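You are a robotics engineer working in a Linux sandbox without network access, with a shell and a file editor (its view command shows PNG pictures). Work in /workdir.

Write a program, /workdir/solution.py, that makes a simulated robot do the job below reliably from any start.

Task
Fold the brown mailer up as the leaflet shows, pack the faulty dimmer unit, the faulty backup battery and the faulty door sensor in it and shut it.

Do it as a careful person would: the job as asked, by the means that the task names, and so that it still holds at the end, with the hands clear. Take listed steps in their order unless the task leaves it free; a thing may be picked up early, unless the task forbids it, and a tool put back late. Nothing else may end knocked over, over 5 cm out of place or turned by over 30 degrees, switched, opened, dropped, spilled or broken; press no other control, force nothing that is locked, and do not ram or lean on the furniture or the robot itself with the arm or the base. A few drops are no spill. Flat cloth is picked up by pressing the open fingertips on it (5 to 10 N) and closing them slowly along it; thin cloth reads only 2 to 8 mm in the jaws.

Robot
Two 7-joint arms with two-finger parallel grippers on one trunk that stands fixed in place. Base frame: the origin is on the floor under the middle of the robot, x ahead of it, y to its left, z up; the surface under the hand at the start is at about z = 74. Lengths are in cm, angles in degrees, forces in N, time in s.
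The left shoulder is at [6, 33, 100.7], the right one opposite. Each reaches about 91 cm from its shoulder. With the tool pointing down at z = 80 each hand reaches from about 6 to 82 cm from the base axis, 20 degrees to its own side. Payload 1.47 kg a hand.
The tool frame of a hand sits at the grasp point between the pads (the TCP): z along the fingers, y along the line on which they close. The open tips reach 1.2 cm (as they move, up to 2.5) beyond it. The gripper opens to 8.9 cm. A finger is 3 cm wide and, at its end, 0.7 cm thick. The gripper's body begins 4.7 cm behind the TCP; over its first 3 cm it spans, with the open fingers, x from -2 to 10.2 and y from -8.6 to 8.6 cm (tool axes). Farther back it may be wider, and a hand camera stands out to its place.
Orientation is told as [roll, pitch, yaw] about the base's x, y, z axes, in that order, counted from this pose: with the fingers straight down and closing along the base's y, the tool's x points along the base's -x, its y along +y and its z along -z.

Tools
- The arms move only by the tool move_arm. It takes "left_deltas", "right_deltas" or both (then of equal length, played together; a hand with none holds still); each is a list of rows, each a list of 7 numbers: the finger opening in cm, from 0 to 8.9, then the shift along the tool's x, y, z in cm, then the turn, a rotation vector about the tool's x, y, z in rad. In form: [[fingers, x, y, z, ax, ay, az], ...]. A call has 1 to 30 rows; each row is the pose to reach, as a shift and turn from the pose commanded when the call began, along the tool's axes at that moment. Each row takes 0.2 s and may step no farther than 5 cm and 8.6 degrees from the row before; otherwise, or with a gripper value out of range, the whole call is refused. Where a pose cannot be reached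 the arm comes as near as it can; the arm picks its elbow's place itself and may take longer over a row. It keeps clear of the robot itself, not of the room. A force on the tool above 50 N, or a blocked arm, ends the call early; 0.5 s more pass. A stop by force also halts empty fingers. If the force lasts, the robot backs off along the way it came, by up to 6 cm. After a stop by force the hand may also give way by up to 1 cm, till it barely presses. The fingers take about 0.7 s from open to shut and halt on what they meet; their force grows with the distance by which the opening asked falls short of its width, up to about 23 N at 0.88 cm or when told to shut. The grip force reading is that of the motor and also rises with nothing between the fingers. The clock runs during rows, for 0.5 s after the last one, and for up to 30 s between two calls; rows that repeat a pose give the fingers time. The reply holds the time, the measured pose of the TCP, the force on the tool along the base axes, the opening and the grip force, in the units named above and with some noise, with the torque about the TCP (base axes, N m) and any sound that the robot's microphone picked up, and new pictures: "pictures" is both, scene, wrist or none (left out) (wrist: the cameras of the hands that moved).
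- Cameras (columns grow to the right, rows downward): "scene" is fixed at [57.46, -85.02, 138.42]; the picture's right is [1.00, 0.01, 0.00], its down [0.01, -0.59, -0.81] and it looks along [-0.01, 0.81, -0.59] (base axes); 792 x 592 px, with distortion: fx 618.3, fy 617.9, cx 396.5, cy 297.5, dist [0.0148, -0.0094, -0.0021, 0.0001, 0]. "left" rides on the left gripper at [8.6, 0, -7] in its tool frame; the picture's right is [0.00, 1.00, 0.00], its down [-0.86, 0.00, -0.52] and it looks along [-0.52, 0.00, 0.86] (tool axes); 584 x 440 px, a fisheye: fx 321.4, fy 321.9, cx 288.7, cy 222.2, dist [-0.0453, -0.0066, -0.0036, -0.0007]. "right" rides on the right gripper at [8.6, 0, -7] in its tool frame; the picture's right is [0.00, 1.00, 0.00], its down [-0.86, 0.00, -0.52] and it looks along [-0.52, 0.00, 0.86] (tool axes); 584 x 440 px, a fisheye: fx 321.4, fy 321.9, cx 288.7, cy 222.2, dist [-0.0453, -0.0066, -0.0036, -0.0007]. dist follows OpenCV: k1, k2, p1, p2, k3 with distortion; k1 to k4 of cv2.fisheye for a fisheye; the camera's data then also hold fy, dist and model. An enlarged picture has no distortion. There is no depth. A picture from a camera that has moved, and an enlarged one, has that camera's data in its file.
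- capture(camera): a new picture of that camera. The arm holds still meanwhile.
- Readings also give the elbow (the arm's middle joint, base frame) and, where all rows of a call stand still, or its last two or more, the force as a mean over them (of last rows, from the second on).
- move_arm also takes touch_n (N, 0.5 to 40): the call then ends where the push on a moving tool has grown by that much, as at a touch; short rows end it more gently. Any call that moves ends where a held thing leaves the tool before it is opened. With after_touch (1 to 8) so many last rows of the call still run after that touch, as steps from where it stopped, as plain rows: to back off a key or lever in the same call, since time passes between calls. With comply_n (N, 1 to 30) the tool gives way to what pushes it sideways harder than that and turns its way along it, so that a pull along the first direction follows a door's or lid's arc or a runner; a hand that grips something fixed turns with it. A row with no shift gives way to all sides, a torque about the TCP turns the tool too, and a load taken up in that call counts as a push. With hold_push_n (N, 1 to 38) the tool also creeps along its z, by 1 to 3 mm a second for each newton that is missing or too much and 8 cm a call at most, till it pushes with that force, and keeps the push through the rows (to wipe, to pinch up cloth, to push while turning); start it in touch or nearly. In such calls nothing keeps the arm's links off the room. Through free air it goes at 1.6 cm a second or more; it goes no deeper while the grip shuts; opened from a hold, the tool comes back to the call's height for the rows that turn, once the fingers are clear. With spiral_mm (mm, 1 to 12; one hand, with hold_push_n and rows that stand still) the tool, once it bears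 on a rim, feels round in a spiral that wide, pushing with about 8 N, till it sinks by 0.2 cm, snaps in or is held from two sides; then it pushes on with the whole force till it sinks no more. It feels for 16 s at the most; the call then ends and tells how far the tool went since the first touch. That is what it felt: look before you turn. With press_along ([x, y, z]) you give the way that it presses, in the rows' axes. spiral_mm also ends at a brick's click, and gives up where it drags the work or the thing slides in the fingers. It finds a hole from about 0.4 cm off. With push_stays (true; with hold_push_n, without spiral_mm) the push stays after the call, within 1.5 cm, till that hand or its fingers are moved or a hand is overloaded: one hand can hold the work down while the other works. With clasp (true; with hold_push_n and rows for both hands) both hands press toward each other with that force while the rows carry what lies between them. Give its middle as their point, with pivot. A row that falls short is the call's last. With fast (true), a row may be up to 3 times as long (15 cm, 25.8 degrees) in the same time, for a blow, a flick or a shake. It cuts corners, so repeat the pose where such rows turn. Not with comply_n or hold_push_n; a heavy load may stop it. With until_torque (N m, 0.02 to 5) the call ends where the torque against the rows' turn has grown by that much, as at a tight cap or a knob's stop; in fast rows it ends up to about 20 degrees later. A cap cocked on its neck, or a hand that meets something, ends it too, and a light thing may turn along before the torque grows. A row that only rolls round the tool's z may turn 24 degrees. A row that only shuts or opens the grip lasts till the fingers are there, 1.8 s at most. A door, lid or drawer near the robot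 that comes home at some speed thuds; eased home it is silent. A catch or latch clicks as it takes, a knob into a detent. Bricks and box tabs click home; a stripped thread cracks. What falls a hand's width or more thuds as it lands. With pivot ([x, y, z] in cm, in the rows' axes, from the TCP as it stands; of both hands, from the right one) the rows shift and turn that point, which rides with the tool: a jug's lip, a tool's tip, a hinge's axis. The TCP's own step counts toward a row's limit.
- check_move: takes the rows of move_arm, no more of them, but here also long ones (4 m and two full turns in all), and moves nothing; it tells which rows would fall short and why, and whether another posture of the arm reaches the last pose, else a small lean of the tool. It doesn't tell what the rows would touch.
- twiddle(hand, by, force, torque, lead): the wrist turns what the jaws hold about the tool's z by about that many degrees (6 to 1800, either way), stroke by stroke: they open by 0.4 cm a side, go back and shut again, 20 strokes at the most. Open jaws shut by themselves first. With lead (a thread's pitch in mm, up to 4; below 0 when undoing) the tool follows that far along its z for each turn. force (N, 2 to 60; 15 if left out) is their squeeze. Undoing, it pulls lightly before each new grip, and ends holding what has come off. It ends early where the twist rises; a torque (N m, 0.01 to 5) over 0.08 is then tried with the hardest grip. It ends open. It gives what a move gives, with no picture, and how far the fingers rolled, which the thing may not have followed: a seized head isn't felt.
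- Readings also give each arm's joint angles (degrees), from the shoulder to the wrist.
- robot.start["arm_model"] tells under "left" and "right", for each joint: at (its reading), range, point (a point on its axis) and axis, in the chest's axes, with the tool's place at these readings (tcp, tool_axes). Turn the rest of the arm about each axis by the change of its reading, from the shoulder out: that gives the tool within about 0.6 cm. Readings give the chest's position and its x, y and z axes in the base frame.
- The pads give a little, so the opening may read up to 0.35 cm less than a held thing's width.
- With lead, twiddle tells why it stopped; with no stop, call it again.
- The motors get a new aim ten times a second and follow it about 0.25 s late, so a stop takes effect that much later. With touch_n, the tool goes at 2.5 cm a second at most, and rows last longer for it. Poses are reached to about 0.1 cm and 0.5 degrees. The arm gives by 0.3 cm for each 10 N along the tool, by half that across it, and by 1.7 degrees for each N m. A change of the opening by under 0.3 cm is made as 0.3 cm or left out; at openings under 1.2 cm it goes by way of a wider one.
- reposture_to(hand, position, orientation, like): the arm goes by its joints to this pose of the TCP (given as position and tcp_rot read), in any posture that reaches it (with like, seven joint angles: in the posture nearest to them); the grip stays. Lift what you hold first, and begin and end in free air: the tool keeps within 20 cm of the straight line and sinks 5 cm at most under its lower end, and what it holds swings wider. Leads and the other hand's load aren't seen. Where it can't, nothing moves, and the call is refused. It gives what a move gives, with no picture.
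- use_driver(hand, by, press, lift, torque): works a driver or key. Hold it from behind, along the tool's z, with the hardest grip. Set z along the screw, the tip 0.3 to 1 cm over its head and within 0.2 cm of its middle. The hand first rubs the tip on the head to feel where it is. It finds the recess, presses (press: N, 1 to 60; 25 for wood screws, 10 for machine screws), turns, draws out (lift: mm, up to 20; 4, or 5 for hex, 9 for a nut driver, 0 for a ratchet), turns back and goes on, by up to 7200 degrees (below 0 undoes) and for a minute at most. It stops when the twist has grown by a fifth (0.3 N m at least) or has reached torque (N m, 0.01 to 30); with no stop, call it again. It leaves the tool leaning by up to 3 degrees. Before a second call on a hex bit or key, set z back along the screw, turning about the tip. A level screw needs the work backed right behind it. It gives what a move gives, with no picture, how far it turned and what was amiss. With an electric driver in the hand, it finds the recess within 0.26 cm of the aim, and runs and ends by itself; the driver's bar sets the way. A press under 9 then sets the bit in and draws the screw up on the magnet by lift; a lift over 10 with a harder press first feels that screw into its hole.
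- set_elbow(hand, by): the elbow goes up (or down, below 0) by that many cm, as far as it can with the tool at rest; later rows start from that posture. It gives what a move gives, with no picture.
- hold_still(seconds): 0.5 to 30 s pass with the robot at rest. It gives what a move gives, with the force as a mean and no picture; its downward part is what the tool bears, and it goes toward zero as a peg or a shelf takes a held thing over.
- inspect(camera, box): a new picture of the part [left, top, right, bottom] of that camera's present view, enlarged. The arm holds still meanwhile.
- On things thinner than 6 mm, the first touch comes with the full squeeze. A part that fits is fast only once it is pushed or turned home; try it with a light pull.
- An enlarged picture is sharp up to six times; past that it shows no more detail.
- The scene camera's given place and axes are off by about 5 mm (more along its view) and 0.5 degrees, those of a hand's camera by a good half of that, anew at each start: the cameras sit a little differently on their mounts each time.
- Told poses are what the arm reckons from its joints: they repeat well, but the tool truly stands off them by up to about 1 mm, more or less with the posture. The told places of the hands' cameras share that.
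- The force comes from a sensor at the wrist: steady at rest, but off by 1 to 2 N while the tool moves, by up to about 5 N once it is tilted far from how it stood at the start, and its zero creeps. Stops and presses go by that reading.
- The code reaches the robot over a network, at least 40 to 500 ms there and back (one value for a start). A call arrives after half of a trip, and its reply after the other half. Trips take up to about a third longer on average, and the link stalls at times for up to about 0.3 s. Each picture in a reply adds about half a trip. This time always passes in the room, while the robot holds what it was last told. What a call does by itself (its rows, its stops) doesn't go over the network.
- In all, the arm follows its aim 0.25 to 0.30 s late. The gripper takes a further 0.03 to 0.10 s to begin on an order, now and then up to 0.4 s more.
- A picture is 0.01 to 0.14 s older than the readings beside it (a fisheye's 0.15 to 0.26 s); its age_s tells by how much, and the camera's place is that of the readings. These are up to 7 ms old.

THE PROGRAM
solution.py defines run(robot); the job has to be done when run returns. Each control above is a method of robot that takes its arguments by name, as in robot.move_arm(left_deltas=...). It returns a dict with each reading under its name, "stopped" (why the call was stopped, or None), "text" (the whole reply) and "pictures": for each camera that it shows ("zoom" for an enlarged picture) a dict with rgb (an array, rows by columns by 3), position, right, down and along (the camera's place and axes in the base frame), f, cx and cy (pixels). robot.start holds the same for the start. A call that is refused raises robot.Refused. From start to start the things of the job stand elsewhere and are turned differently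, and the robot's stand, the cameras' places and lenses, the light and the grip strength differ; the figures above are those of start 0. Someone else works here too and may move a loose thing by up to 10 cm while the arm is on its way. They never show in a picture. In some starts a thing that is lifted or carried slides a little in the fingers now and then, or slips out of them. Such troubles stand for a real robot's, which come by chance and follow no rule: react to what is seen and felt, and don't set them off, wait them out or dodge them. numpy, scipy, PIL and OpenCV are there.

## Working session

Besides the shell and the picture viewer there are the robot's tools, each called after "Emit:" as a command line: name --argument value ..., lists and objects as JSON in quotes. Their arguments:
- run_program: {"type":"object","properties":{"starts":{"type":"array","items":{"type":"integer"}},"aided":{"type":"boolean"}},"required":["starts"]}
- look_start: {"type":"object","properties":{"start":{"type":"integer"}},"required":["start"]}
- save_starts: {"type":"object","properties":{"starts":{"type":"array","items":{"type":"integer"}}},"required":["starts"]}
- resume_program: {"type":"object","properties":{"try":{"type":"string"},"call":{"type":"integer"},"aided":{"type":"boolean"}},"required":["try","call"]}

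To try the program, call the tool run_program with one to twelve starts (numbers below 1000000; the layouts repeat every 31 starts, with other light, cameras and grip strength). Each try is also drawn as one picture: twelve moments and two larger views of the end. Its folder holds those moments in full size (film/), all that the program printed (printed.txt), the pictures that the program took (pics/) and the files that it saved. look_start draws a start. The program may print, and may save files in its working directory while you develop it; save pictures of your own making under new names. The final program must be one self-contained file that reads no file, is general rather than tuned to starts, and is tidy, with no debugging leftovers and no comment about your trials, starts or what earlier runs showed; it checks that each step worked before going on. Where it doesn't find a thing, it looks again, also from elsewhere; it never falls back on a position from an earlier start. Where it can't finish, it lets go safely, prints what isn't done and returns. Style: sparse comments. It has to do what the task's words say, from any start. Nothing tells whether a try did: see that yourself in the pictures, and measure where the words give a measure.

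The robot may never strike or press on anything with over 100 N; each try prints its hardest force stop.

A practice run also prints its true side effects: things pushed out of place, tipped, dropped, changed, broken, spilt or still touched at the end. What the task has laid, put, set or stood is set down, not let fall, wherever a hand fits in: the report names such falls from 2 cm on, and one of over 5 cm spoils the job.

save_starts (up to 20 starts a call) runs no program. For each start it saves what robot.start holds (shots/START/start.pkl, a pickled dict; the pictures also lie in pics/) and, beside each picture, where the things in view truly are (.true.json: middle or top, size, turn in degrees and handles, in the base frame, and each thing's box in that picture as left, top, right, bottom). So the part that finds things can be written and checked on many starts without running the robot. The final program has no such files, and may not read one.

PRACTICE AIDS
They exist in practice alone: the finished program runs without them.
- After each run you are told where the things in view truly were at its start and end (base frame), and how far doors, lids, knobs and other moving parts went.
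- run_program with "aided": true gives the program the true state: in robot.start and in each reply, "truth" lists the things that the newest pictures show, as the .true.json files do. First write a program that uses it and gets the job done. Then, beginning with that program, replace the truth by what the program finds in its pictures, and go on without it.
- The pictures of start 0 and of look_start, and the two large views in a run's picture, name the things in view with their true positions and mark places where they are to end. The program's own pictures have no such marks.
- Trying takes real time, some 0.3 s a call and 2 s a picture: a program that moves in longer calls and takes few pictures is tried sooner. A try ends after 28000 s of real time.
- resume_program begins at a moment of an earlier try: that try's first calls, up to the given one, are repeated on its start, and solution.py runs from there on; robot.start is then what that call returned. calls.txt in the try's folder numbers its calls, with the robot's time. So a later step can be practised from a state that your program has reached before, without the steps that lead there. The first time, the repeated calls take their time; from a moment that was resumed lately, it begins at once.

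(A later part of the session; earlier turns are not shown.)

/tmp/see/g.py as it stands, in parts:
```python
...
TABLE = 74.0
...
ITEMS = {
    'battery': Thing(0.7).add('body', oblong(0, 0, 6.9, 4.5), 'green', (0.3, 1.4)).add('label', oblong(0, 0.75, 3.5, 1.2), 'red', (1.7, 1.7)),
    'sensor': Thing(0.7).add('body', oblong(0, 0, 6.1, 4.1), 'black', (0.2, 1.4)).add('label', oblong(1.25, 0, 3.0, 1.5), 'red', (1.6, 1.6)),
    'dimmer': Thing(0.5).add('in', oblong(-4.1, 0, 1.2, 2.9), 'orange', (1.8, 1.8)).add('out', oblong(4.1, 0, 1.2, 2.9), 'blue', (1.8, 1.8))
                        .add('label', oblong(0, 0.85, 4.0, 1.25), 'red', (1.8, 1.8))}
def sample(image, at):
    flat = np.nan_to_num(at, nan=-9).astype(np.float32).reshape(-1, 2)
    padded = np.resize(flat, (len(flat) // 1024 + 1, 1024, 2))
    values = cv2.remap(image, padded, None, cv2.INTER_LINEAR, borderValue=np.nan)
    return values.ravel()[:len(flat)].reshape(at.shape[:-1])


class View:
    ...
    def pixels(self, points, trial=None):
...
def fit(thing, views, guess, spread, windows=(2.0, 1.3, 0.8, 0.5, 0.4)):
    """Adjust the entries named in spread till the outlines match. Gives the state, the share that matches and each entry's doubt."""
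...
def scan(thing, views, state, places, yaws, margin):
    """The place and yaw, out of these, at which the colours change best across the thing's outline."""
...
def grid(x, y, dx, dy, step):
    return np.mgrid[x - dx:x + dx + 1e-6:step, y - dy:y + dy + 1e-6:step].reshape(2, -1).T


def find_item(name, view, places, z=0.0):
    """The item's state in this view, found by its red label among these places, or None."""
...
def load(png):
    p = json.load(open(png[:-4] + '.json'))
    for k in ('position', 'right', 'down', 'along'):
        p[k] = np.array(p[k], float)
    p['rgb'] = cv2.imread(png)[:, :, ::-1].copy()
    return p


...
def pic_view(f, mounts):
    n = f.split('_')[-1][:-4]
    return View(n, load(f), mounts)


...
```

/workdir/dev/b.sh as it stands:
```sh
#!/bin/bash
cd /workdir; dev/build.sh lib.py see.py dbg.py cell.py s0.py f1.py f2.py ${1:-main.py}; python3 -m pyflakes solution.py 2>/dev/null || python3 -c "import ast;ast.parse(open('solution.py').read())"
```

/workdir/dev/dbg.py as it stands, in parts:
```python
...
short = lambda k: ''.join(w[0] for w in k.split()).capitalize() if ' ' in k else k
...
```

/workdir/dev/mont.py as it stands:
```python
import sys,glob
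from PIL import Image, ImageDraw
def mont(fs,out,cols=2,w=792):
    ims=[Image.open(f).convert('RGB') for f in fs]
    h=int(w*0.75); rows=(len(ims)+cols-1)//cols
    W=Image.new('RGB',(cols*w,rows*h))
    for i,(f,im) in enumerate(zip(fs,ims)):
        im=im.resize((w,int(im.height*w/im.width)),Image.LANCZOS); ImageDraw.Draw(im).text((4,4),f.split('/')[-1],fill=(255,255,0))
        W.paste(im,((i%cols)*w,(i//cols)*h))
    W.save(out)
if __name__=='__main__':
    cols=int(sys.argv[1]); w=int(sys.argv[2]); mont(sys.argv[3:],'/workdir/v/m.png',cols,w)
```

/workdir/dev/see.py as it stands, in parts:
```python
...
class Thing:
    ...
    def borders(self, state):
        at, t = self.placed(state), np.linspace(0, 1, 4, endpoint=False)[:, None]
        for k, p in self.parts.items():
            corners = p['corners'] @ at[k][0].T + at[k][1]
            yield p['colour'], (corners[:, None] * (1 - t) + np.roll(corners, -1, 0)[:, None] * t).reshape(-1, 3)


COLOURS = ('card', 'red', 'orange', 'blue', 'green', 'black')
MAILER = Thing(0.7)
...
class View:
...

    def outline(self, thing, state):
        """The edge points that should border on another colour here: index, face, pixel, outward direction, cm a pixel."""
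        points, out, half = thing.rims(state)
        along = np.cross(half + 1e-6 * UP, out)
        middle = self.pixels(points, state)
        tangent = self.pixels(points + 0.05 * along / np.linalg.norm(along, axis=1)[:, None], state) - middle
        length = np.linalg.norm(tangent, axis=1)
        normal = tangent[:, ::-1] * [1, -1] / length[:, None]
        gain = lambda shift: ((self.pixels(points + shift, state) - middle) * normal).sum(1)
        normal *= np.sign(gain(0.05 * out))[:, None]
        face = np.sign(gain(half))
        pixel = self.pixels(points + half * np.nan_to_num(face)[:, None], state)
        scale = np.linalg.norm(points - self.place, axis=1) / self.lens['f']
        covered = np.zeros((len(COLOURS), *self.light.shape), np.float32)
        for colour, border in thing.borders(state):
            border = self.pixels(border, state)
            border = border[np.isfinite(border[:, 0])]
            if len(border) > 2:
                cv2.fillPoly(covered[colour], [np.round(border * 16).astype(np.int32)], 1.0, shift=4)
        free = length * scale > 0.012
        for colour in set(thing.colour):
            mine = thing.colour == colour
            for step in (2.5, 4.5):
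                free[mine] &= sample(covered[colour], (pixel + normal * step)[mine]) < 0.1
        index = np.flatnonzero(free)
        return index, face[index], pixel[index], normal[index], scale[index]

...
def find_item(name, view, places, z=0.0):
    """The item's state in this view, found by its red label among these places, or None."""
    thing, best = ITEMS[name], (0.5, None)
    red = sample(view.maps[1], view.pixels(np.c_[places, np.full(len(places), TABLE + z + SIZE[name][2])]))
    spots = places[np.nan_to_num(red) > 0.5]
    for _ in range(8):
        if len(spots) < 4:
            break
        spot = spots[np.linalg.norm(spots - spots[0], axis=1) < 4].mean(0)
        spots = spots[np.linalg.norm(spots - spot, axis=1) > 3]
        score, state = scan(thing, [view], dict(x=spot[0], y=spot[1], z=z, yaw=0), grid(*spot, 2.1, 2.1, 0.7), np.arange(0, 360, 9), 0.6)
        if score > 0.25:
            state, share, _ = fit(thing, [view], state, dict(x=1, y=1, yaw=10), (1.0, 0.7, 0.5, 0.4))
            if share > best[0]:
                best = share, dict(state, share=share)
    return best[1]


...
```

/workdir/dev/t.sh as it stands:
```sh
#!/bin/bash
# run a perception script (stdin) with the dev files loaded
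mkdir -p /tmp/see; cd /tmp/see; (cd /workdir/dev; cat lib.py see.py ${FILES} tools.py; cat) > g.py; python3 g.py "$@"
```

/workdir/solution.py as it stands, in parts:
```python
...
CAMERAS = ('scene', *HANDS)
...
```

```bash
cd /workdir; sed -n '/^slide/,$p' runs/049_start16/log.txt | cut -c1-170; tail -4 runs/049_start16/full.txt
```

```text
slide {'right': (13.7, 7.35), 'left': (-13.7, -7.35)} [(array([55.1,  3. ]), 177), (array([48.8, -2. ]), 270)]
   look[86] 62.2,4.3,177 err -0.0,0.0,-0.1 0.92
[89] caged t=125 | L w8.88 | R w8.88
[90] slid t=132 | L w8.88 | R F-1,-0,3 w8.96
   look[100] 48.5,-3.1,-97 err -0.0,-0.0,-0.2 0.89
   battery[100] 59.2,43.0,-90 err 0.1,0.1,0.2 1.00 1
   sensor[100] 48.9,-42.9,90 err -0.2,-0.0,-0.2 0.85 2
   dimmer[100] 49.1,43.1,90 err -0.0,0.2,0.1 1.00 1
slide {'right': (13.7, 7.35), 'left': (-13.7, -7.35)} [(array([48.8, -1.4]), 263), (array([48.8, -2. ]), 270)]
   look[107] 48.5,-3.1,-97 err -0.0,-0.0,-0.1 0.88
[110] caged t=158 | L w8.88 | R w8.88
[111] slid t=159 | L w8.88 | R F-1,0,4 w8.92
   look[121] 49.2,-2.6,-94 err -0.0,-0.0,0.2 0.87
   battery[121] 59.2,43.0,-90 err 0.1,0.1,0.3 1.00 1
   sensor[121] 49.0,-42.9,89 err -0.1,-0.0,-0.8 0.85 1
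   dimmer[121] 49.1,43.1,90 err -0.0,0.2,0.1 1.00 1
slide {'left': (-18, 6.9), 'right': (18, 6.9)} [(array([46.9, -2.6]), 270), (array([46.9, -2.6]), 270)]
   look[128] 49.2,-2.6,-94 err -0.0,-0.0,0.2 0.88
[131] caged t=186 | L w8.88 | R w8.88
[132] slid t=188 | L w8.88 | R w8.88
   look[142] 47.2,-2.7,-90 err -0.0,0.0,-0.3 0.89
   battery[142] 59.2,43.0,-90 err 0.1,0.1,0.2 1.00 1
   sensor[142] 48.9,-42.9,90 err -0.2,-0.0,0.1 0.85 2
   dimmer[142] 49.1,43.1,90 err -0.0,0.2,0.1 1.00 1
PLACED 142 202.00
   T seesaw 46.3,-2.6,-90 tilt 25 front=-4
   T held 47.0,-2.7,-89 front=1 back=31 lid=4 Rw=12
     # 160 move_arm stopped in row 3 (left hand): the held thing left the tool; the commanded pose is now the measured one
   look[168] 46.3,-2.1,-91 err -0.0,-0.1,-0.1 back=39/40 0.77
[172] flap held t=259 | L e1.2 1d F-7,1,30 w8.96
   look[176] 46.2,-2.1,-91 err -0.1,-0.1,-0.2 back=39/40 0.64
[181] fold t=278 | L e1.2 1d F-5,-0,28 w8.96 | R e1.4 1d F2,2,20 w0.00
   T fold 46.3,-2.0,-91 back=162 lid=2 Lbe=-76 Rbe=-76 Rw=1
   look[190] 46.2,-2.0,-91 err -0.0,-0.0,-0.3 back=98/99 0.67
   T in 46.2,-2.0,-91 back=99 Lbe=-41 Rbe=-41
[198] base held t=304 | R e0.9 0d F-6,-2,18 w0.00
   look[202] 46.3,-2.0,-91 err -0.0,-0.0,0.2 back=92/93 Lbe=-47/-41 Rbe=-51/-41 0.56
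[208] free t=320 | L w0.33
   look[215] 55.1,0.3,-91 err 0.0,0.0,-0.2 back=91/92 0.73
[220] ear t=342 | R w0.00
   T ear 55.2,0.4,-91 front=90 back=82 Rbe=149
[224] ear t=353 | R w0.00
   T ear 55.1,0.4,-91 back=84 Rfe=162 Rbe=85
   look[232] 55.1,0.3,-91 err 0.0,-0.0,-0.1 back=84/84 Rfe=86/93 Rbe=89/85 0.77
[236] both on wall t=369 | L F1,-0,3 w0.29 | R w0.33
   look[243] 55.2,0.2,-92 err -0.0,-0.1,-0.5 tilt1 back=84/85 Rfe=85/93 Rbe=90/85 0.64
[248] ear t=396 | L w0.00
   T ear 55.3,0.3,-92 tilt 1 Lbe=152 Rfe=93
[252] ear t=408 | L w0.00
   T ear 55.2,0.4,-91 tilt 1 Lfe=160 Lbe=87
   look[260] 55.2,0.3,-92 err -0.0,-0.0,-0.5 tilt1 back=82/83 Lfe=89/93 Rfe=85/93 Rbe=90/85 0.62
   look[273] 55.2,0.3,-91 err 0.0,-0.0,-0.4 tilt1 back=87/88 Lbe=83/87 Rfe=83/93 Rbe=90/85 0.63
   T up 55.2,0.3,-91 tilt 1 back=88 Lfe=92 Lbe=89 Lo=87 Lt=5 Li=5
   T 160 55.2,0.4,-91 tilt 1 Lfe=90 Lo=89 Lt=98 Li=59
     # 289 move_arm heard: click, click
[289] inward t=463 | L e0.4 2d F-2,5,8 w1.16 | R F1,-3,-1 w0.29
   T inward 55.3,0.1,-92 Lt=80 Li=100
   look[298] 55.3,0.2,-92 err 0.0,0.1,-0.8 back=88/88 Rfe=82/93 Rbe=89/85 0.65
   T up 55.3,0.1,-91 Ro=87 Rt=5 Ri=5
   T 160 55.2,0.1,-91 Rfe=89 Rbe=89 Ro=89 Rt=98 Ri=58
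     # 314 move_arm heard: click, click
[314] inward t=498 | L e0.4 0d F1,2,6 w0.92 | R e0.5 2d F-2,-6,8 w1.16
   T inward 55.3,0.2,-91 Rt=80 Ri=100
FOLDED 322 519.20
   look[326] 55.3,0.2,-92 err -0.1,0.0,-0.1 back=88/89 0.70
   battery[331] 59.0,43.1,-91 err -0.1,0.2,-0.6 1.00 1
[334] taken t=535 | L w4.60
   in hand [-0.06 -0.05] 0.06 -0.30 0.91
[338] in t=542 | L w4.60
   T in 55.4,0.2,-92 
[340] set t=544 | L w4.60 STOP  row 5 (le
   look[347] 55.3,0.2,-92 err -0.1,0.0,-0.1 back=88/89 0.70
   T battery {'x': 55.6, 'y': 0.1, 'z': 75.1, 'yaw': 178.0, 'tilt': 0}
   sensor[352] 49.1,-42.9,90 err 0.0,-0.0,-0.3 0.88 1
[355] taken t=570 | R w4.20
   in hand [0.08 0.04] -0.04 0.14 0.62
[359] in t=578 | R w4.20
   T in 55.4,0.2,-92 
[361] set t=579 | R w4.20 STOP  row 5 (ri
   look[368] 55.3,0.2,-92 err -0.1,0.0,-0.0 back=88/89 0.70
   T sensor {'x': 55.7, 'y': 0.1, 'z': 76.8, 'yaw': 178.0, 'tilt': 0}
   dimmer[373] 48.9,43.0,90 err -0.2,0.1,0.1 1.00 1
[376] taken t=604 | L w4.00
   in hand [-0.11 -0.06] 0.12 -0.24 1.00
[380] in t=610 | L w4.00
   T in 55.4,0.2,-92 
[382] set t=612 | L w4.00 STOP  row 5 (le
   look[389] 55.3,0.2,-92 err -0.1,0.0,-0.1 back=88/89 0.71
   T dimmer {'x': 55.8, 'y': 0.2, 'z': 78.5, 'yaw': 50.0, 'tilt': 0}
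PACKED 389 622.00
[393] side held t=634 | L w0.96
   look[397] 55.3,0.1,-92 err 0.0,0.1,-0.4 back=88/89 0.79
[401] tuck held t=643 | R w0.29
   T tuck 55.4,0.1,-92 tuck=111
   T wing 55.3,0.1,-92 back=91 lid=-0 tuck=55 Rw=163
   look[418] 55.4,0.2,-92 err -0.0,0.1,-0.2 back=89/90 lid=2/-1 tuck=52/55 0.78
[422] side held t=696 | R w0.96
   look[429] 55.3,0.1,-92 err -0.0,-0.1,0.4 back=89/90 Rw=88/95 0.58
   T wing 55.4,0.2,-92 Lw=161 Rw=95
   look[446] 55.3,0.2,-92 err -0.1,0.0,0.1 back=89/90 tuck=52/55 Rw=86/95 0.72
WINGS 446
     # 450 move_arm left hand out of reach, approached as far as the arm can: row 1 (row 1: the arm is stretched; short by 0.9 cm and 0.0 degrees)
FAILED the left hand cannot reach its place
   T failed 55.4,0.2,-92 front=90 back=90 tuck=55 Lfe=90 Lbe=90 Lw=94 Lo=90 Lt=81 Li=98 Rfe=90 Rbe=90 Rw=95 Ro=90 Rt=81 Ri=98
447 747s move l | 52.0,34.0,99.0 r-0,-15,-90 F0,-0,0 w5.56 q-4,-1,-4,115,16,69,76 | 52.0,-34.0,99.1 r-0,-15,90 F0,1,0 w8.88 q-1,-2,-8,115,16,69,76
448 748s repo l | 52.0,34.0,99.0 r-12,-0,-92 F0,-0,-0 w5.56 q-0,7,-1,103,-0,82,87 | 52.0,-34.0,99.1 r-0,-15,90 F0,1,0 w8.88 q-1,-2,-8,115,16,69,76
449 751s move l | 60.8,3.1,100.9 r-12,-0,-92 F-0,-0,-0 w5.56 q25,56,5,25,1,110,117 | 52.0,-34.0,99.1 r-0,-15,90 F-0,1,0 w8.88 q-1,-2,-8,115,16,69,76
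450 753s move l | 60.5,2.3,100.6 r-12,0,-92 F-0,-0,0 w5.56 q26,60,6,18,0,114,118 | 52.0,-34.0,99.1 r-0,-15,90 F0,1,0 w8.88 q-1,-2,-8,115,16,69,76
```

```bash
cd /workdir && sed -n '/^slide/,$p' runs/049_start7/log.txt | cut -c1-170 | grep -v "^   T \(ear\|in\|up\|160\)" | head -110
```

```text
slide {'left': (7.95, 24.3), 'right': (-13.7, -7.35)} [(array([68.5, -4.4]), 61), (array([65.9, -6.9]), -12)]
   look[85] 69.6,0.1,61 err -0.2,-0.0,0.2 0.85
[88] caged t=129 | L w8.89 | R e0.3 0d w8.89
[89] slid t=136 | L w8.89 | R w8.89
     # 90 move_arm left hand out of reach, approached as far as the arm can: row 1 (row 1: the arm is stretched; short by 0.4 cm and 0.0 degrees)
   look[99] 65.3,-6.3,-8 err -0.1,-0.0,-0.3 0.74
   battery[99] 69.1,43.1,-90 err 0.1,0.1,0.3 1.00 2
   sensor[99] 58.6,-43.1,89 err -0.2,0.0,-0.9 0.80 2
   dimmer[99] 58.9,43.0,-89 err 0.0,0.0,0.6 1.00 2
slide {'left': (-13.7, 7.35), 'right': (13.7, -7.35)} [(array([63.5, -6.9]), -8), (array([58.7, -2. ]), -90)]
   look[106] 65.3,-6.3,-8 err -0.1,0.0,-0.3 0.88
[109] caged t=167 | L e0.3 0d F-1,2,4 w8.89 | R w8.89
[110] slid t=172 | L w8.89 | R e0.4 1d F2,-1,7 w8.93
   look[120] 59.1,-4.1,-75 err -0.1,-0.0,-0.2 0.75
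   battery[120] 69.1,43.1,-90 err 0.1,0.1,0.3 0.93 2
   sensor[120] 58.6,-43.1,89 err -0.2,0.0,-0.9 0.90 2
   dimmer[120] 58.9,43.0,-90 err 0.0,0.0,0.4 1.00 2
slide {'left': (-13.7, 7.35), 'right': (13.7, -7.35)} [(array([58.9, -3.3]), -75), (array([58.7, -2. ]), -90)]
   look[127] 59.2,-4.1,-75 err -0.0,-0.0,-0.1 0.77
[130] caged t=202 | L w8.89 | R w8.89
[131] slid t=204 | L w8.89 | R e0.3 0d F2,-2,5 w8.89
   look[141] 58.6,-2.3,-88 err -0.1,-0.0,-0.0 0.74
   battery[141] 69.1,43.1,-90 err 0.1,0.1,0.4 1.00 2
   sensor[141] 58.6,-43.1,89 err -0.2,0.0,-0.7 0.90 2
   dimmer[141] 58.9,43.0,-90 err 0.0,0.0,0.4 1.00 2
slide {'left': (-18, 6.9), 'right': (18, 6.9)} [(array([56.8, -2.3]), -90), (array([56.8, -2.3]), -90)]
   look[148] 58.6,-2.3,-88 err -0.1,-0.0,0.1 0.74
[151] caged t=234 | L w8.89 | R w8.89
[152] slid t=235 | L w8.89 | R w8.89
   look[162] 57.1,-2.2,-90 err -0.1,-0.0,-0.4 0.70
   battery[162] 69.1,43.1,-90 err 0.1,0.1,0.3 0.97 2
   sensor[162] 58.6,-43.0,89 err -0.2,0.1,-0.8 0.90 2
   dimmer[162] 58.9,43.0,-89 err 0.0,0.0,0.5 1.00 2
PLACED 162 248.20
   T seesaw 56.0,-2.2,-90 tilt 25 front=-4
   T held 56.6,-2.3,-90 front=1 back=30 lid=5 Rw=12
     # 182 move_arm stopped in row 3 (left hand): the held thing left the tool; the commanded pose is now the measured one
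   look[190] 55.8,-1.6,-91 err -0.1,-0.0,-0.3 back=39/40 0.75
[194] flap held t=305 | L e1.5 1d F-9,2,28 w8.96
   look[198] 55.8,-1.6,-91 err -0.1,0.0,-0.4 back=39/40 0.66
[203] fold t=324 | L e1.5 1d F-6,2,27 w8.96 | R e1.4 1d F3,-0,17 w0.00
   T fold 55.8,-1.6,-91 back=161 lid=2 Lbe=-74 Rbe=-74 Rw=1
   look[212] 55.7,-1.6,-92 err -0.1,-0.0,-0.6 back=97/98 0.75
[221] base held t=350 | R e1.1 0d F-6,-3,18 w0.00
   look[225] 55.8,-1.5,-91 err -0.0,0.1,-0.2 back=91/93 lid=4/1 Lbe=-45/-39 Rbe=-44/-39 0.57
[231] free t=368 | L F-0,1,3 w0.28
   look[238] 60.0,0.2,-91 err -0.1,-0.0,-0.3 back=90/91 Lbe=-42/-39 0.70
[243] ear t=389 | R w0.00
[247] ear t=402 | R w0.00
   look[255] 60.0,0.2,-91 err -0.1,-0.0,-0.4 back=84/85 Lbe=-42/-39 Rfe=88/94 Rbe=90/85 0.71
[259] both on wall t=418 | L F-2,0,4 w0.32 | R F3,0,-0 w0.28
   look[266] 59.7,0.1,-91 err -0.1,-0.1,-0.4 back=84/86 Rfe=87/94 Rbe=91/85 0.66
[271] ear t=447 | L w0.00
[275] ear t=458 | L w0.00
   look[283] 59.7,0.1,-91 err -0.1,-0.1,-0.2 back=83/84 Lfe=88/93 Rfe=87/94 Rbe=91/85 0.62
   look[296] 59.7,0.1,-91 err -0.1,-0.1,-0.3 back=87/88 Lfe=88/93 Rfe=87/94 Rbe=91/85 0.63
     # 312 move_arm heard: click, click
[312] inward t=514 | L e0.6 2d F-2,6,8 w1.15 | R e0.3 1d F1,-3,2 w0.28
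   look[321] 59.9,0.1,-91 err -0.0,0.1,-0.1 back=87/88 Rfe=86/94 Rbe=90/85 0.65
     # 337 move_arm heard: click, click
[337] inward t=551 | L e0.6 1d F0,2,7 w0.91 | R e0.5 2d F-3,-7,8 w1.15
FOLDED 345 573.10
   look[349] 60.0,0.1,-92 err -0.1,0.0,-0.7 back=88/89 0.75
   battery[354] 68.9,43.0,-90 err -0.1,0.0,-0.5 1.00 1
[357] taken t=589 | L w4.58
   in hand [-0.08 -0.12] 0.04 -0.31 0.91
[361] in t=598 | L w4.58
[363] set t=600 | L w4.58 STOP  row 5 (le
   look[370] 60.0,0.1,-92 err -0.1,0.0,-0.7 back=88/89 0.74
   T battery {'x': 60.5, 'y': 0.1, 'z': 75.1, 'yaw': 178.0, 'tilt': 0}
   sensor[375] 58.7,-43.0,90 err -0.1,0.1,-0.1 1.00 1
[378] taken t=626 | R w4.20
   in hand [0.02 0.09] -0.08 0.02 0.67
[382] in t=635 | R w4.20
[384] set t=636 | R w4.20 STOP  row 5 (ri
   look[391] 60.0,0.1,-92 err -0.1,0.0,-0.7 back=88/89 0.75
   T sensor {'x': 60.6, 'y': 0.0, 'z': 76.8, 'yaw': 178.0, 'tilt': 0}
   dimmer[435] 58.9,43.2,-90 err -0.0,0.2,0.0 1.00 1
   dimmer[450] 58.9,43.0,-90 err 0.0,0.0,-0.0 1.00 1
   dimmer[494] 58.9,43.2,-90 err 0.0,0.2,-0.0 1.00 1
   dimmer[539] 58.9,43.2,-90 err -0.0,0.2,0.1 1.00 1
   dimmer[564] 58.9,43.1,-90 err 0.0,0.1,0.1 1.00 1
   dimmer[589] 58.9,43.1,-90 err 0.0,0.1,0.1 1.00 1
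   dimmer[604] 58.9,43.1,-90 err 0.0,0.1,0.1 1.00 1
   dimmer[648] 58.9,43.2,-90 err 0.0,0.2,0.0 1.00 1
FAILED the dimmer could not be gripped
   T failed 60.1,0.1,-91 front=89 back=89 Lfe=90 Lbe=90 Lo=90 Lt=80 Li=99 Rfe=90 Rbe=90 Ro=90 Rt=80 Ri=99
```

```bash
cd /workdir && grep -n "^39[0-9] \|^40[0-5] " runs/049_start7/full.txt | cut -c1-110; sed -n '392,402p' runs/049_start7/calls.txt; python3 - <<'E'
import glob,pickle
k=pickle.load(open('/workdir/runs/049_start7/kept.pkl','rb'))[-1]; print(k['count'],k['call'])
for c in ('left',):
    fs=sorted(glob.glob(f'/workdir/runs/049_start7/pics/*_{c}.png'), key=lambda f:int(f.split('/')[-1].split('_')[0])); print(len(fs), fs[k['count'][c]-1:k['count'][c]+5])
E
```

```text
287:392 652s move l | 52.0,34.0,99.0 r0,-15,-90 F1,0,0 w7.00 q2,-2,-10,116,16,69,76 | 52.0,-34.0,99.1 r0,-15,9
288:393 656s repo l | 52.0,34.0,99.0 r0,-17,90 F0,0,-0 w7.00 q10,-1,-3,116,-18,69,-76 | 52.0,-34.0,99.1 r0,-15
289:394 658s move l | 59.0,42.4,85.0 r0,-17,91 F1,-0,0 w7.00 q2,20,-6,112,-20,48,-80 | 52.0,-34.0,99.1 r0,-15,
290:395 658s hold  | 59.0,42.3,85.0 r-0,-17,91 F0,0,-0 w7.00 q2,20,-6,112,-20,48,-80 | 52.0,-34.0,99.1 r0,-15,
291:397 660s move l | 52.0,34.0,99.0 r-0,-17,90 F0,0,-0 w8.89 q8,-2,-2,116,-18,69,-76 | 52.0,-34.0,99.1 r0,-15
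292:398 662s repo l | 52.0,34.0,99.0 r0,-0,90 F0,0,-0 w8.89 q5,-2,-6,116,-0,67,-91 | 52.0,-34.0,99.1 r0,-15,90
293:399 666s repo r | 52.0,34.0,99.0 r0,-0,90 F1,0,-0 w8.89 q5,-2,-6,116,-0,67,-91 | 52.0,-34.0,99.0 r-0,0,-90
294:400 667s move lr | 55.0,38.0,101.1 r-0,0,90 F1,-0,-1 w8.89 q2,3,-9,106,1,71,-96 | 55.0,-38.0,101.0 r-0,0,-
295:401 668s hold  | 55.0,38.0,101.1 r-0,0,90 F1,-0,-0 w8.89 q2,3,-9,106,1,71,-96 | 55.0,-37.9,101.0 r-0,0,-90
296:404 669s hold  | 55.0,38.0,101.0 r-0,0,90 F1,-0,-1 w8.89 q2,3,-9,106,1,71,-96 | 55.0,-37.9,101.0 r-0,0,-90
392 651.9 s move_arm
393 655.6 s reposture_to
394 657.5 s move_arm
395 658.5 s hold_still
396 658.6 s capture
397 660.5 s move_arm
398 661.6 s reposture_to
399 665.7 s reposture_to
400 666.7 s move_arm
401 667.8 s hold_still
402 667.8 s capture
{'left': 34, 'right': 32, 'scene': 39} 391
65 ['/workdir/runs/049_start7/pics/402_left.png', '/workdir/runs/049_start7/pics/423_left.png', '/workdir/runs/049_start7/pics/429_left.png', '/workdir/runs/049_start7/pics/435_left.png', '/workdir/runs/049_start7/pics/445_left.png', '/workdir/runs/049_start7/pics/455_left.png']
```

```bash
cd /workdir && python3 dev/mont.py 3 450 runs/049_start7/pics/{423,429,435,445,455}_left.png runs/049_start7/pics/402_left.png
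```

```text
(no output)
```

View /workdir/v/m.png

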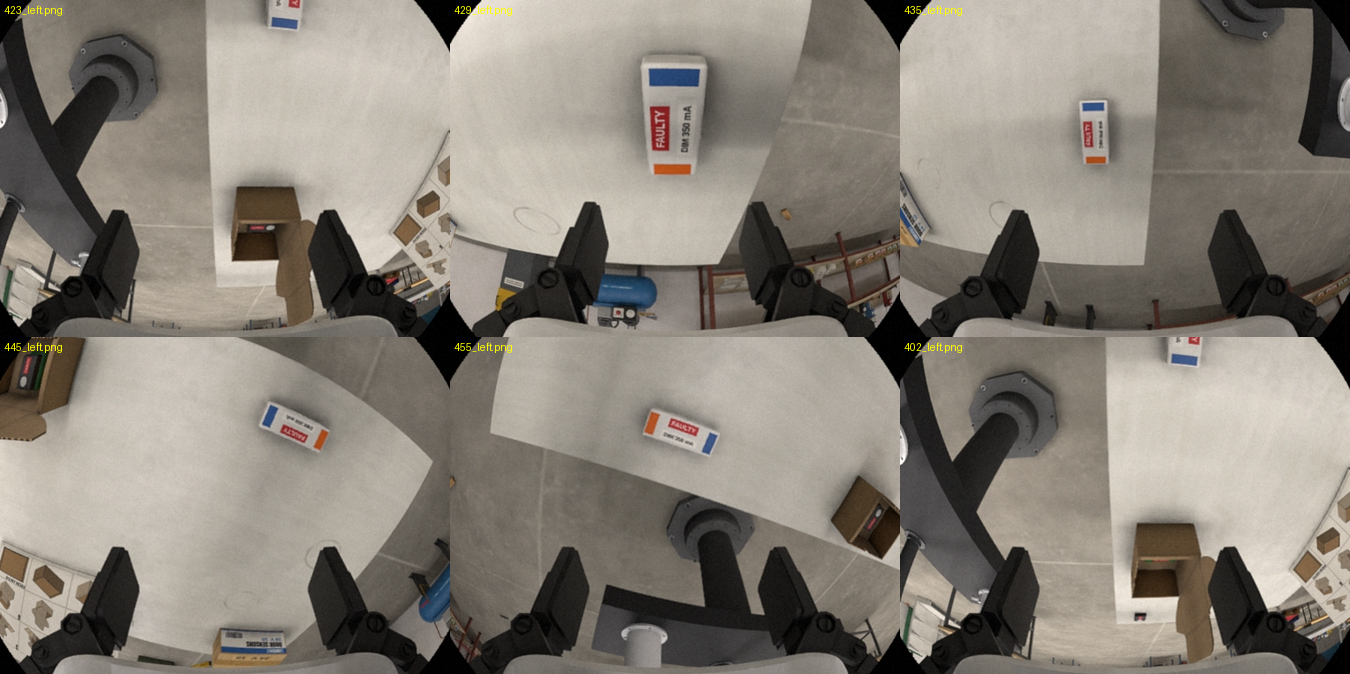

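```bash
cd /workdir && FILES="dbg.py cell.py s0.py" dev/t.sh <<'E'
k=pickle.load(open('/workdir/runs/049_start7/kept.pkl','rb'))[-1]
places = grid(50 + 25, 0, 25, 62, 0.7)
for n in (429,435,445,455):
    v=pic_view(f'/workdir/runs/049_start7/pics/{n}_left.png',k['mounts'])
    print(n, find_item('dimmer',v,places))
    red = sample(v.maps[1], v.pixels(np.c_[places, np.full(len(places), TABLE + 1.8)]))
    sp=places[np.nan_to_num(red)>0.5]; print(len(sp), sp[:3], sp[-3:])
    st=dict(x=58.9,y=43,z=0,yaw=-90)
    print(scan(ITEMS['dimmer'],[v],st,grid(58.9,43,2.1,2.1,0.7),np.arange(0,360,9),0.6), fit(ITEMS['dimmer'],[v],st,dict(x=1,y=1,yaw=10),(1,.7,.5,.4))[:2])
E
```

```text
429 None
2 [[59.1 41.6]
 [59.8 42.3]] [[59.1 41.6]
 [59.8 42.3]]
(np.float64(0.8967282772064209), {'x': np.float64(58.9), 'y': np.float64(43.0), 'z': 0, 'yaw': np.int64(270)}) ({'x': np.float64(58.87894503253082), 'y': np.float64(42.95935682540966), 'z': 0, 'yaw': np.float64(-89.99183427562359)}, np.float64(1.0))
435 None
3 [[59.8 41.6]
 [59.8 42.3]
 [59.8 43. ]] [[59.8 41.6]
 [59.8 42.3]
 [59.8 43. ]]
(np.float64(0.8808912634849548), {'x': np.float64(58.9), 'y': np.float64(43.0), 'z': 0, 'yaw': np.int64(270)}) ({'x': np.float64(58.93447568360078), 'y': np.float64(42.98974442911455), 'z': 0, 'yaw': np.float64(-90.10044088914661)}, np.float64(0.9807692307692307))
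445 None
3 [[59.8 41.6]
 [59.8 42.3]
 [59.8 43.7]] [[59.8 41.6]
 [59.8 42.3]
 [59.8 43.7]]
(np.float64(0.8774919509887695), {'x': np.float64(58.9), 'y': np.float64(43.0), 'z': 0, 'yaw': np.int64(270)}) ({'x': np.float64(58.90807563397507), 'y': np.float64(43.081905778737514), 'z': 0, 'yaw': np.float64(-89.94517812881134)}, np.float64(1.0))
455 None
9 [[57.7 -3.2]
 [57.7 -2.5]
 [58.4 -3.2]] [[59.8 -3.2]
 [59.8 -2.5]
 [59.8 42.3]]
(np.float64(0.8730378746986389), {'x': np.float64(58.9), 'y': np.float64(43.0), 'z': 0, 'yaw': np.int64(270)}) ({'x': np.float64(58.939414945881154), 'y': np.float64(42.9933573769474), 'z': 0, 'yaw': np.float64(-89.98047904167318)}, np.float64(1.0))
```

```bash
cd /workdir && ls -l --time-style=full-iso runs/049_start*/log.txt runs/049_start*/solution.py runs/049_start*/pics/0[0-1]*scene.png | cut -c30-; python3 - <<'E'
s=open('/workdir/dev/see.py').read()
s=s.replace("""        covered = np.zeros((len(COLOURS), *self.light.shape), np.float32)
        for colour, border in thing.borders(state):
            border = self.pixels(border, state)
            border = border[np.isfinite(border[:, 0])]
            if len(border) > 2:
                cv2.fillPoly(covered[colour], [np.round(border * 16).astype(np.int32)], 1.0, shift=4)
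        free = length * scale > 0.012
""","""        covered, free = self.cover(thing, state), length * scale > 0.012
""")
s=s.replace("""    def outline(self, thing, state):""","""    def cover(self, thing, state):
        covered = np.zeros((len(COLOURS), *self.light.shape), np.float32)
        for colour, border in thing.borders(state):
            border = self.pixels(border, state)
            border = border[np.isfinite(border[:, 0])]
            if len(border) > 2:
                cv2.fillPoly(covered[colour], [np.round(border * 16).astype(np.int32)], 1.0, shift=4)
        return covered

    def outline(self, thing, state):""")
s=s.replace("if len(spots) < 4:","if len(spots) < 6:")
open('/workdir/dev/see.py','w').write(s)
s=open('/workdir/dev/cell.py').read()
s=s.replace("25, 62, 0.7)","25, 62, 0.3)")
open('/workdir/dev/cell.py','w').write(s)
s=open('/workdir/dev/tools.py').read()
s+='''
def looks(run):
    d = glob.glob(f'/workdir/runs/{run}*')[0]
    fs = {c: sorted(glob.glob(f'{d}/pics/*_{c}.png'), key=lambda f: int(f.split('/')[-1].split('_')[0])) for c in CAMERAS}
    off = {c: int(bool(fs[c]) and fs[c][0].split('/')[-1].startswith('000')) for c in CAMERAS}
    for k in pickle.load(open(d + '/kept.pkl', 'rb')):
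        k['files'] = [fs[c][k['count'][c] - 1 + off[c]] for c in CAMERAS]
        yield k


def views_of(k):
    return [pic_view(f, k['mounts']) for f in k['files']]

'''
open('/workdir/dev/tools.py','w').write(s)
E
FILES="dbg.py cell.py s0.py" dev/t.sh <<'E'
def out(views, box, angles):
    r=[]
    for view in views:
        own = cv2.dilate(view.cover(MAILER, box)[0], np.ones((7,7)))
        extra = view.cover(MAILER, {**box, **angles})[0] > own
        r.append((view.maps[0][extra].sum(), extra.sum()))
    return f"{sum(a for a,b in r)/max(50,sum(b for a,b in r)):.2f}/{sum(b for a,b in r)}"
for run in ('049_start16','049_start7'):
  for k in looks(run):
    if k['guess'].get('front',0)<80: continue
    V=views_of(k); t0=time.time()
    st,share,_=fit(MAILER,V,k['guess'],dict(k['loose'],x=1,y=1,yaw=3))
    s=f"{k['call']} {share:.2f} {time.time()-t0:.1f}s "
    if st.get('left outer',0)<80:
      for p in ('left front ear','right front ear','left back ear','right back ear'):
        s+=f" | {short(p)}={k['truth'][p]:.0f} "+' '.join(out(V,{**st,p:88},{p:a}) for a in ((0,) if 'front' in p else (-41,0)))
    else:
      for p in ('left wing','right wing'):
        s+=f" | {short(p)}={k['truth'][p]:.0f} "+out(V,{**st,p:94},{p:0})
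      s+=f" | tuck={k['truth']['tuck']:.0f} "+out(V,{**st,'tuck':56},{'tuck':0})
      s+=f" | Ro={k['truth']['right outer']:.0f} "+out(V,{**st,'right outer':90,'right top':80,'right inner':100},{'right outer':0,'right top':0,'right inner':0})
    print(s)
E
```

```text
47 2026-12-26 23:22:09.109699461 +0000 runs/049_start16/log.txt
32 1970-01-01 00:00:00.000000000 +0000 runs/049_start16/pics/000_scene.png
73 1970-01-01 00:00:00.000000000 +0000 runs/049_start16/pics/019_scene.png
39 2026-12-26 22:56:33.858574764 +0000 runs/049_start16/solution.py
23 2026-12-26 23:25:10.522622217 +0000 runs/049_start7/log.txt
56 1970-01-01 00:00:00.000000000 +0000 runs/049_start7/pics/000_scene.png
98 1970-01-01 00:00:00.000000000 +0000 runs/049_start7/pics/019_scene.png
39 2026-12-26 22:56:34.143224548 +0000 runs/049_start7/solution.py
215 0.73 0.1s  | Lfe=1 0.00/0 | Rfe=0 0.28/14 | Lbe=-41 0.93/4042 0.75/3617 | Rbe=-41 0.95/1018 0.79/126
232 0.77 0.1s  | Lfe=1 0.00/1 | Rfe=93 0.00/6 | Lbe=-41 0.92/3453 0.74/3201 | Rbe=85 0.00/1092 0.00/254
243 0.64 0.1s  | Lfe=1 0.00/0 | Rfe=93 0.13/1264 | Lbe=-41 0.64/2152 0.46/594 | Rbe=85 0.00/2555 0.01/3524
260 0.62 0.1s  | Lfe=93 0.00/0 | Rfe=93 0.15/1265 | Lbe=87 0.00/2185 0.00/640 | Rbe=85 0.00/2476 0.01/3586
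273 0.63 0.1s  | Lfe=92 0.00/0 | Rfe=93 0.13/1492 | Lbe=87 0.00/2052 0.00/471 | Rbe=85 0.00/3148 0.01/4327
298 0.65 0.1s  | Lw=0 0.92/471 | Rw=0 0.94/408 | tuck=0 0.45/1868 | Ro=0 0.93/7658
326 0.70 0.1s  | Lw=0 0.54/1018 | Rw=0 0.87/382 | tuck=0 0.59/2757 | Ro=90 0.00/7531
347 0.70 0.1s  | Lw=0 0.53/1036 | Rw=0 0.87/366 | tuck=0 0.60/2732 | Ro=90 0.00/7514
368 0.70 0.1s  | Lw=0 0.54/1040 | Rw=0 0.88/366 | tuck=0 0.60/2746 | Ro=90 0.00/7529
389 0.71 0.1s  | Lw=0 0.53/1043 | Rw=0 0.88/364 | tuck=0 0.60/2757 | Ro=90 0.00/7528
397 0.79 0.1s  | Lw=0 0.70/3877 | Rw=0 0.95/345 | tuck=0 0.97/1728 | Ro=90 0.00/7550
418 0.78 0.1s  | Lw=0 0.70/3879 | Rw=95 0.00/315 | tuck=55 0.00/1592 | Ro=90 0.00/7443
429 0.58 0.1s  | Lw=0 0.53/998 | Rw=95 0.16/2559 | tuck=55 0.02/1983 | Ro=90 0.00/28091
446 0.72 0.1s  | Lw=94 0.00/974 | Rw=95 0.00/355 | tuck=55 0.01/2697 | Ro=90 0.00/7443
238 0.70 0.1s  | Lfe=1 0.00/1 | Rfe=-0 0.00/0 | Lbe=-39 0.98/5922 0.77/5431 | Rbe=-38 0.92/1026 0.73/307
255 0.71 0.1s  | Lfe=1 0.00/1 | Rfe=94 0.00/0 | Lbe=-39 0.97/5192 0.75/4784 | Rbe=85 0.00/1072 0.00/415
266 0.66 0.1s  | Lfe=1 0.00/0 | Rfe=94 0.00/104 | Lbe=-38 0.55/1835 0.48/743 | Rbe=85 0.00/4540 0.00/4348
283 0.62 0.1s  | Lfe=93 0.00/0 | Rfe=94 0.00/548 | Lbe=88 0.00/1865 0.00/806 | Rbe=85 0.00/4563 0.00/4389
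296 0.63 0.1s  | Lfe=93 0.00/0 | Rfe=94 0.02/539 | Lbe=88 0.00/1805 0.00/661 | Rbe=85 0.00/4930 0.00/5098
321 0.65 0.1s  | Lw=0 0.07/595 | Rw=0 0.28/751 | tuck=0 0.63/2417 | Ro=0 0.94/8319
349 0.75 0.1s  | Lw=0 0.24/1377 | Rw=0 0.49/752 | tuck=0 0.92/3691 | Ro=90 0.00/8213
370 0.74 0.1s  | Lw=0 0.27/1394 | Rw=0 0.47/726 | tuck=0 0.92/3650 | Ro=90 0.00/8247
391 0.75 0.1s  | Lw=0 0.26/1390 | Rw=0 0.47/736 | tuck=0 0.92/3645 | Ro=90 0.00/8202
```

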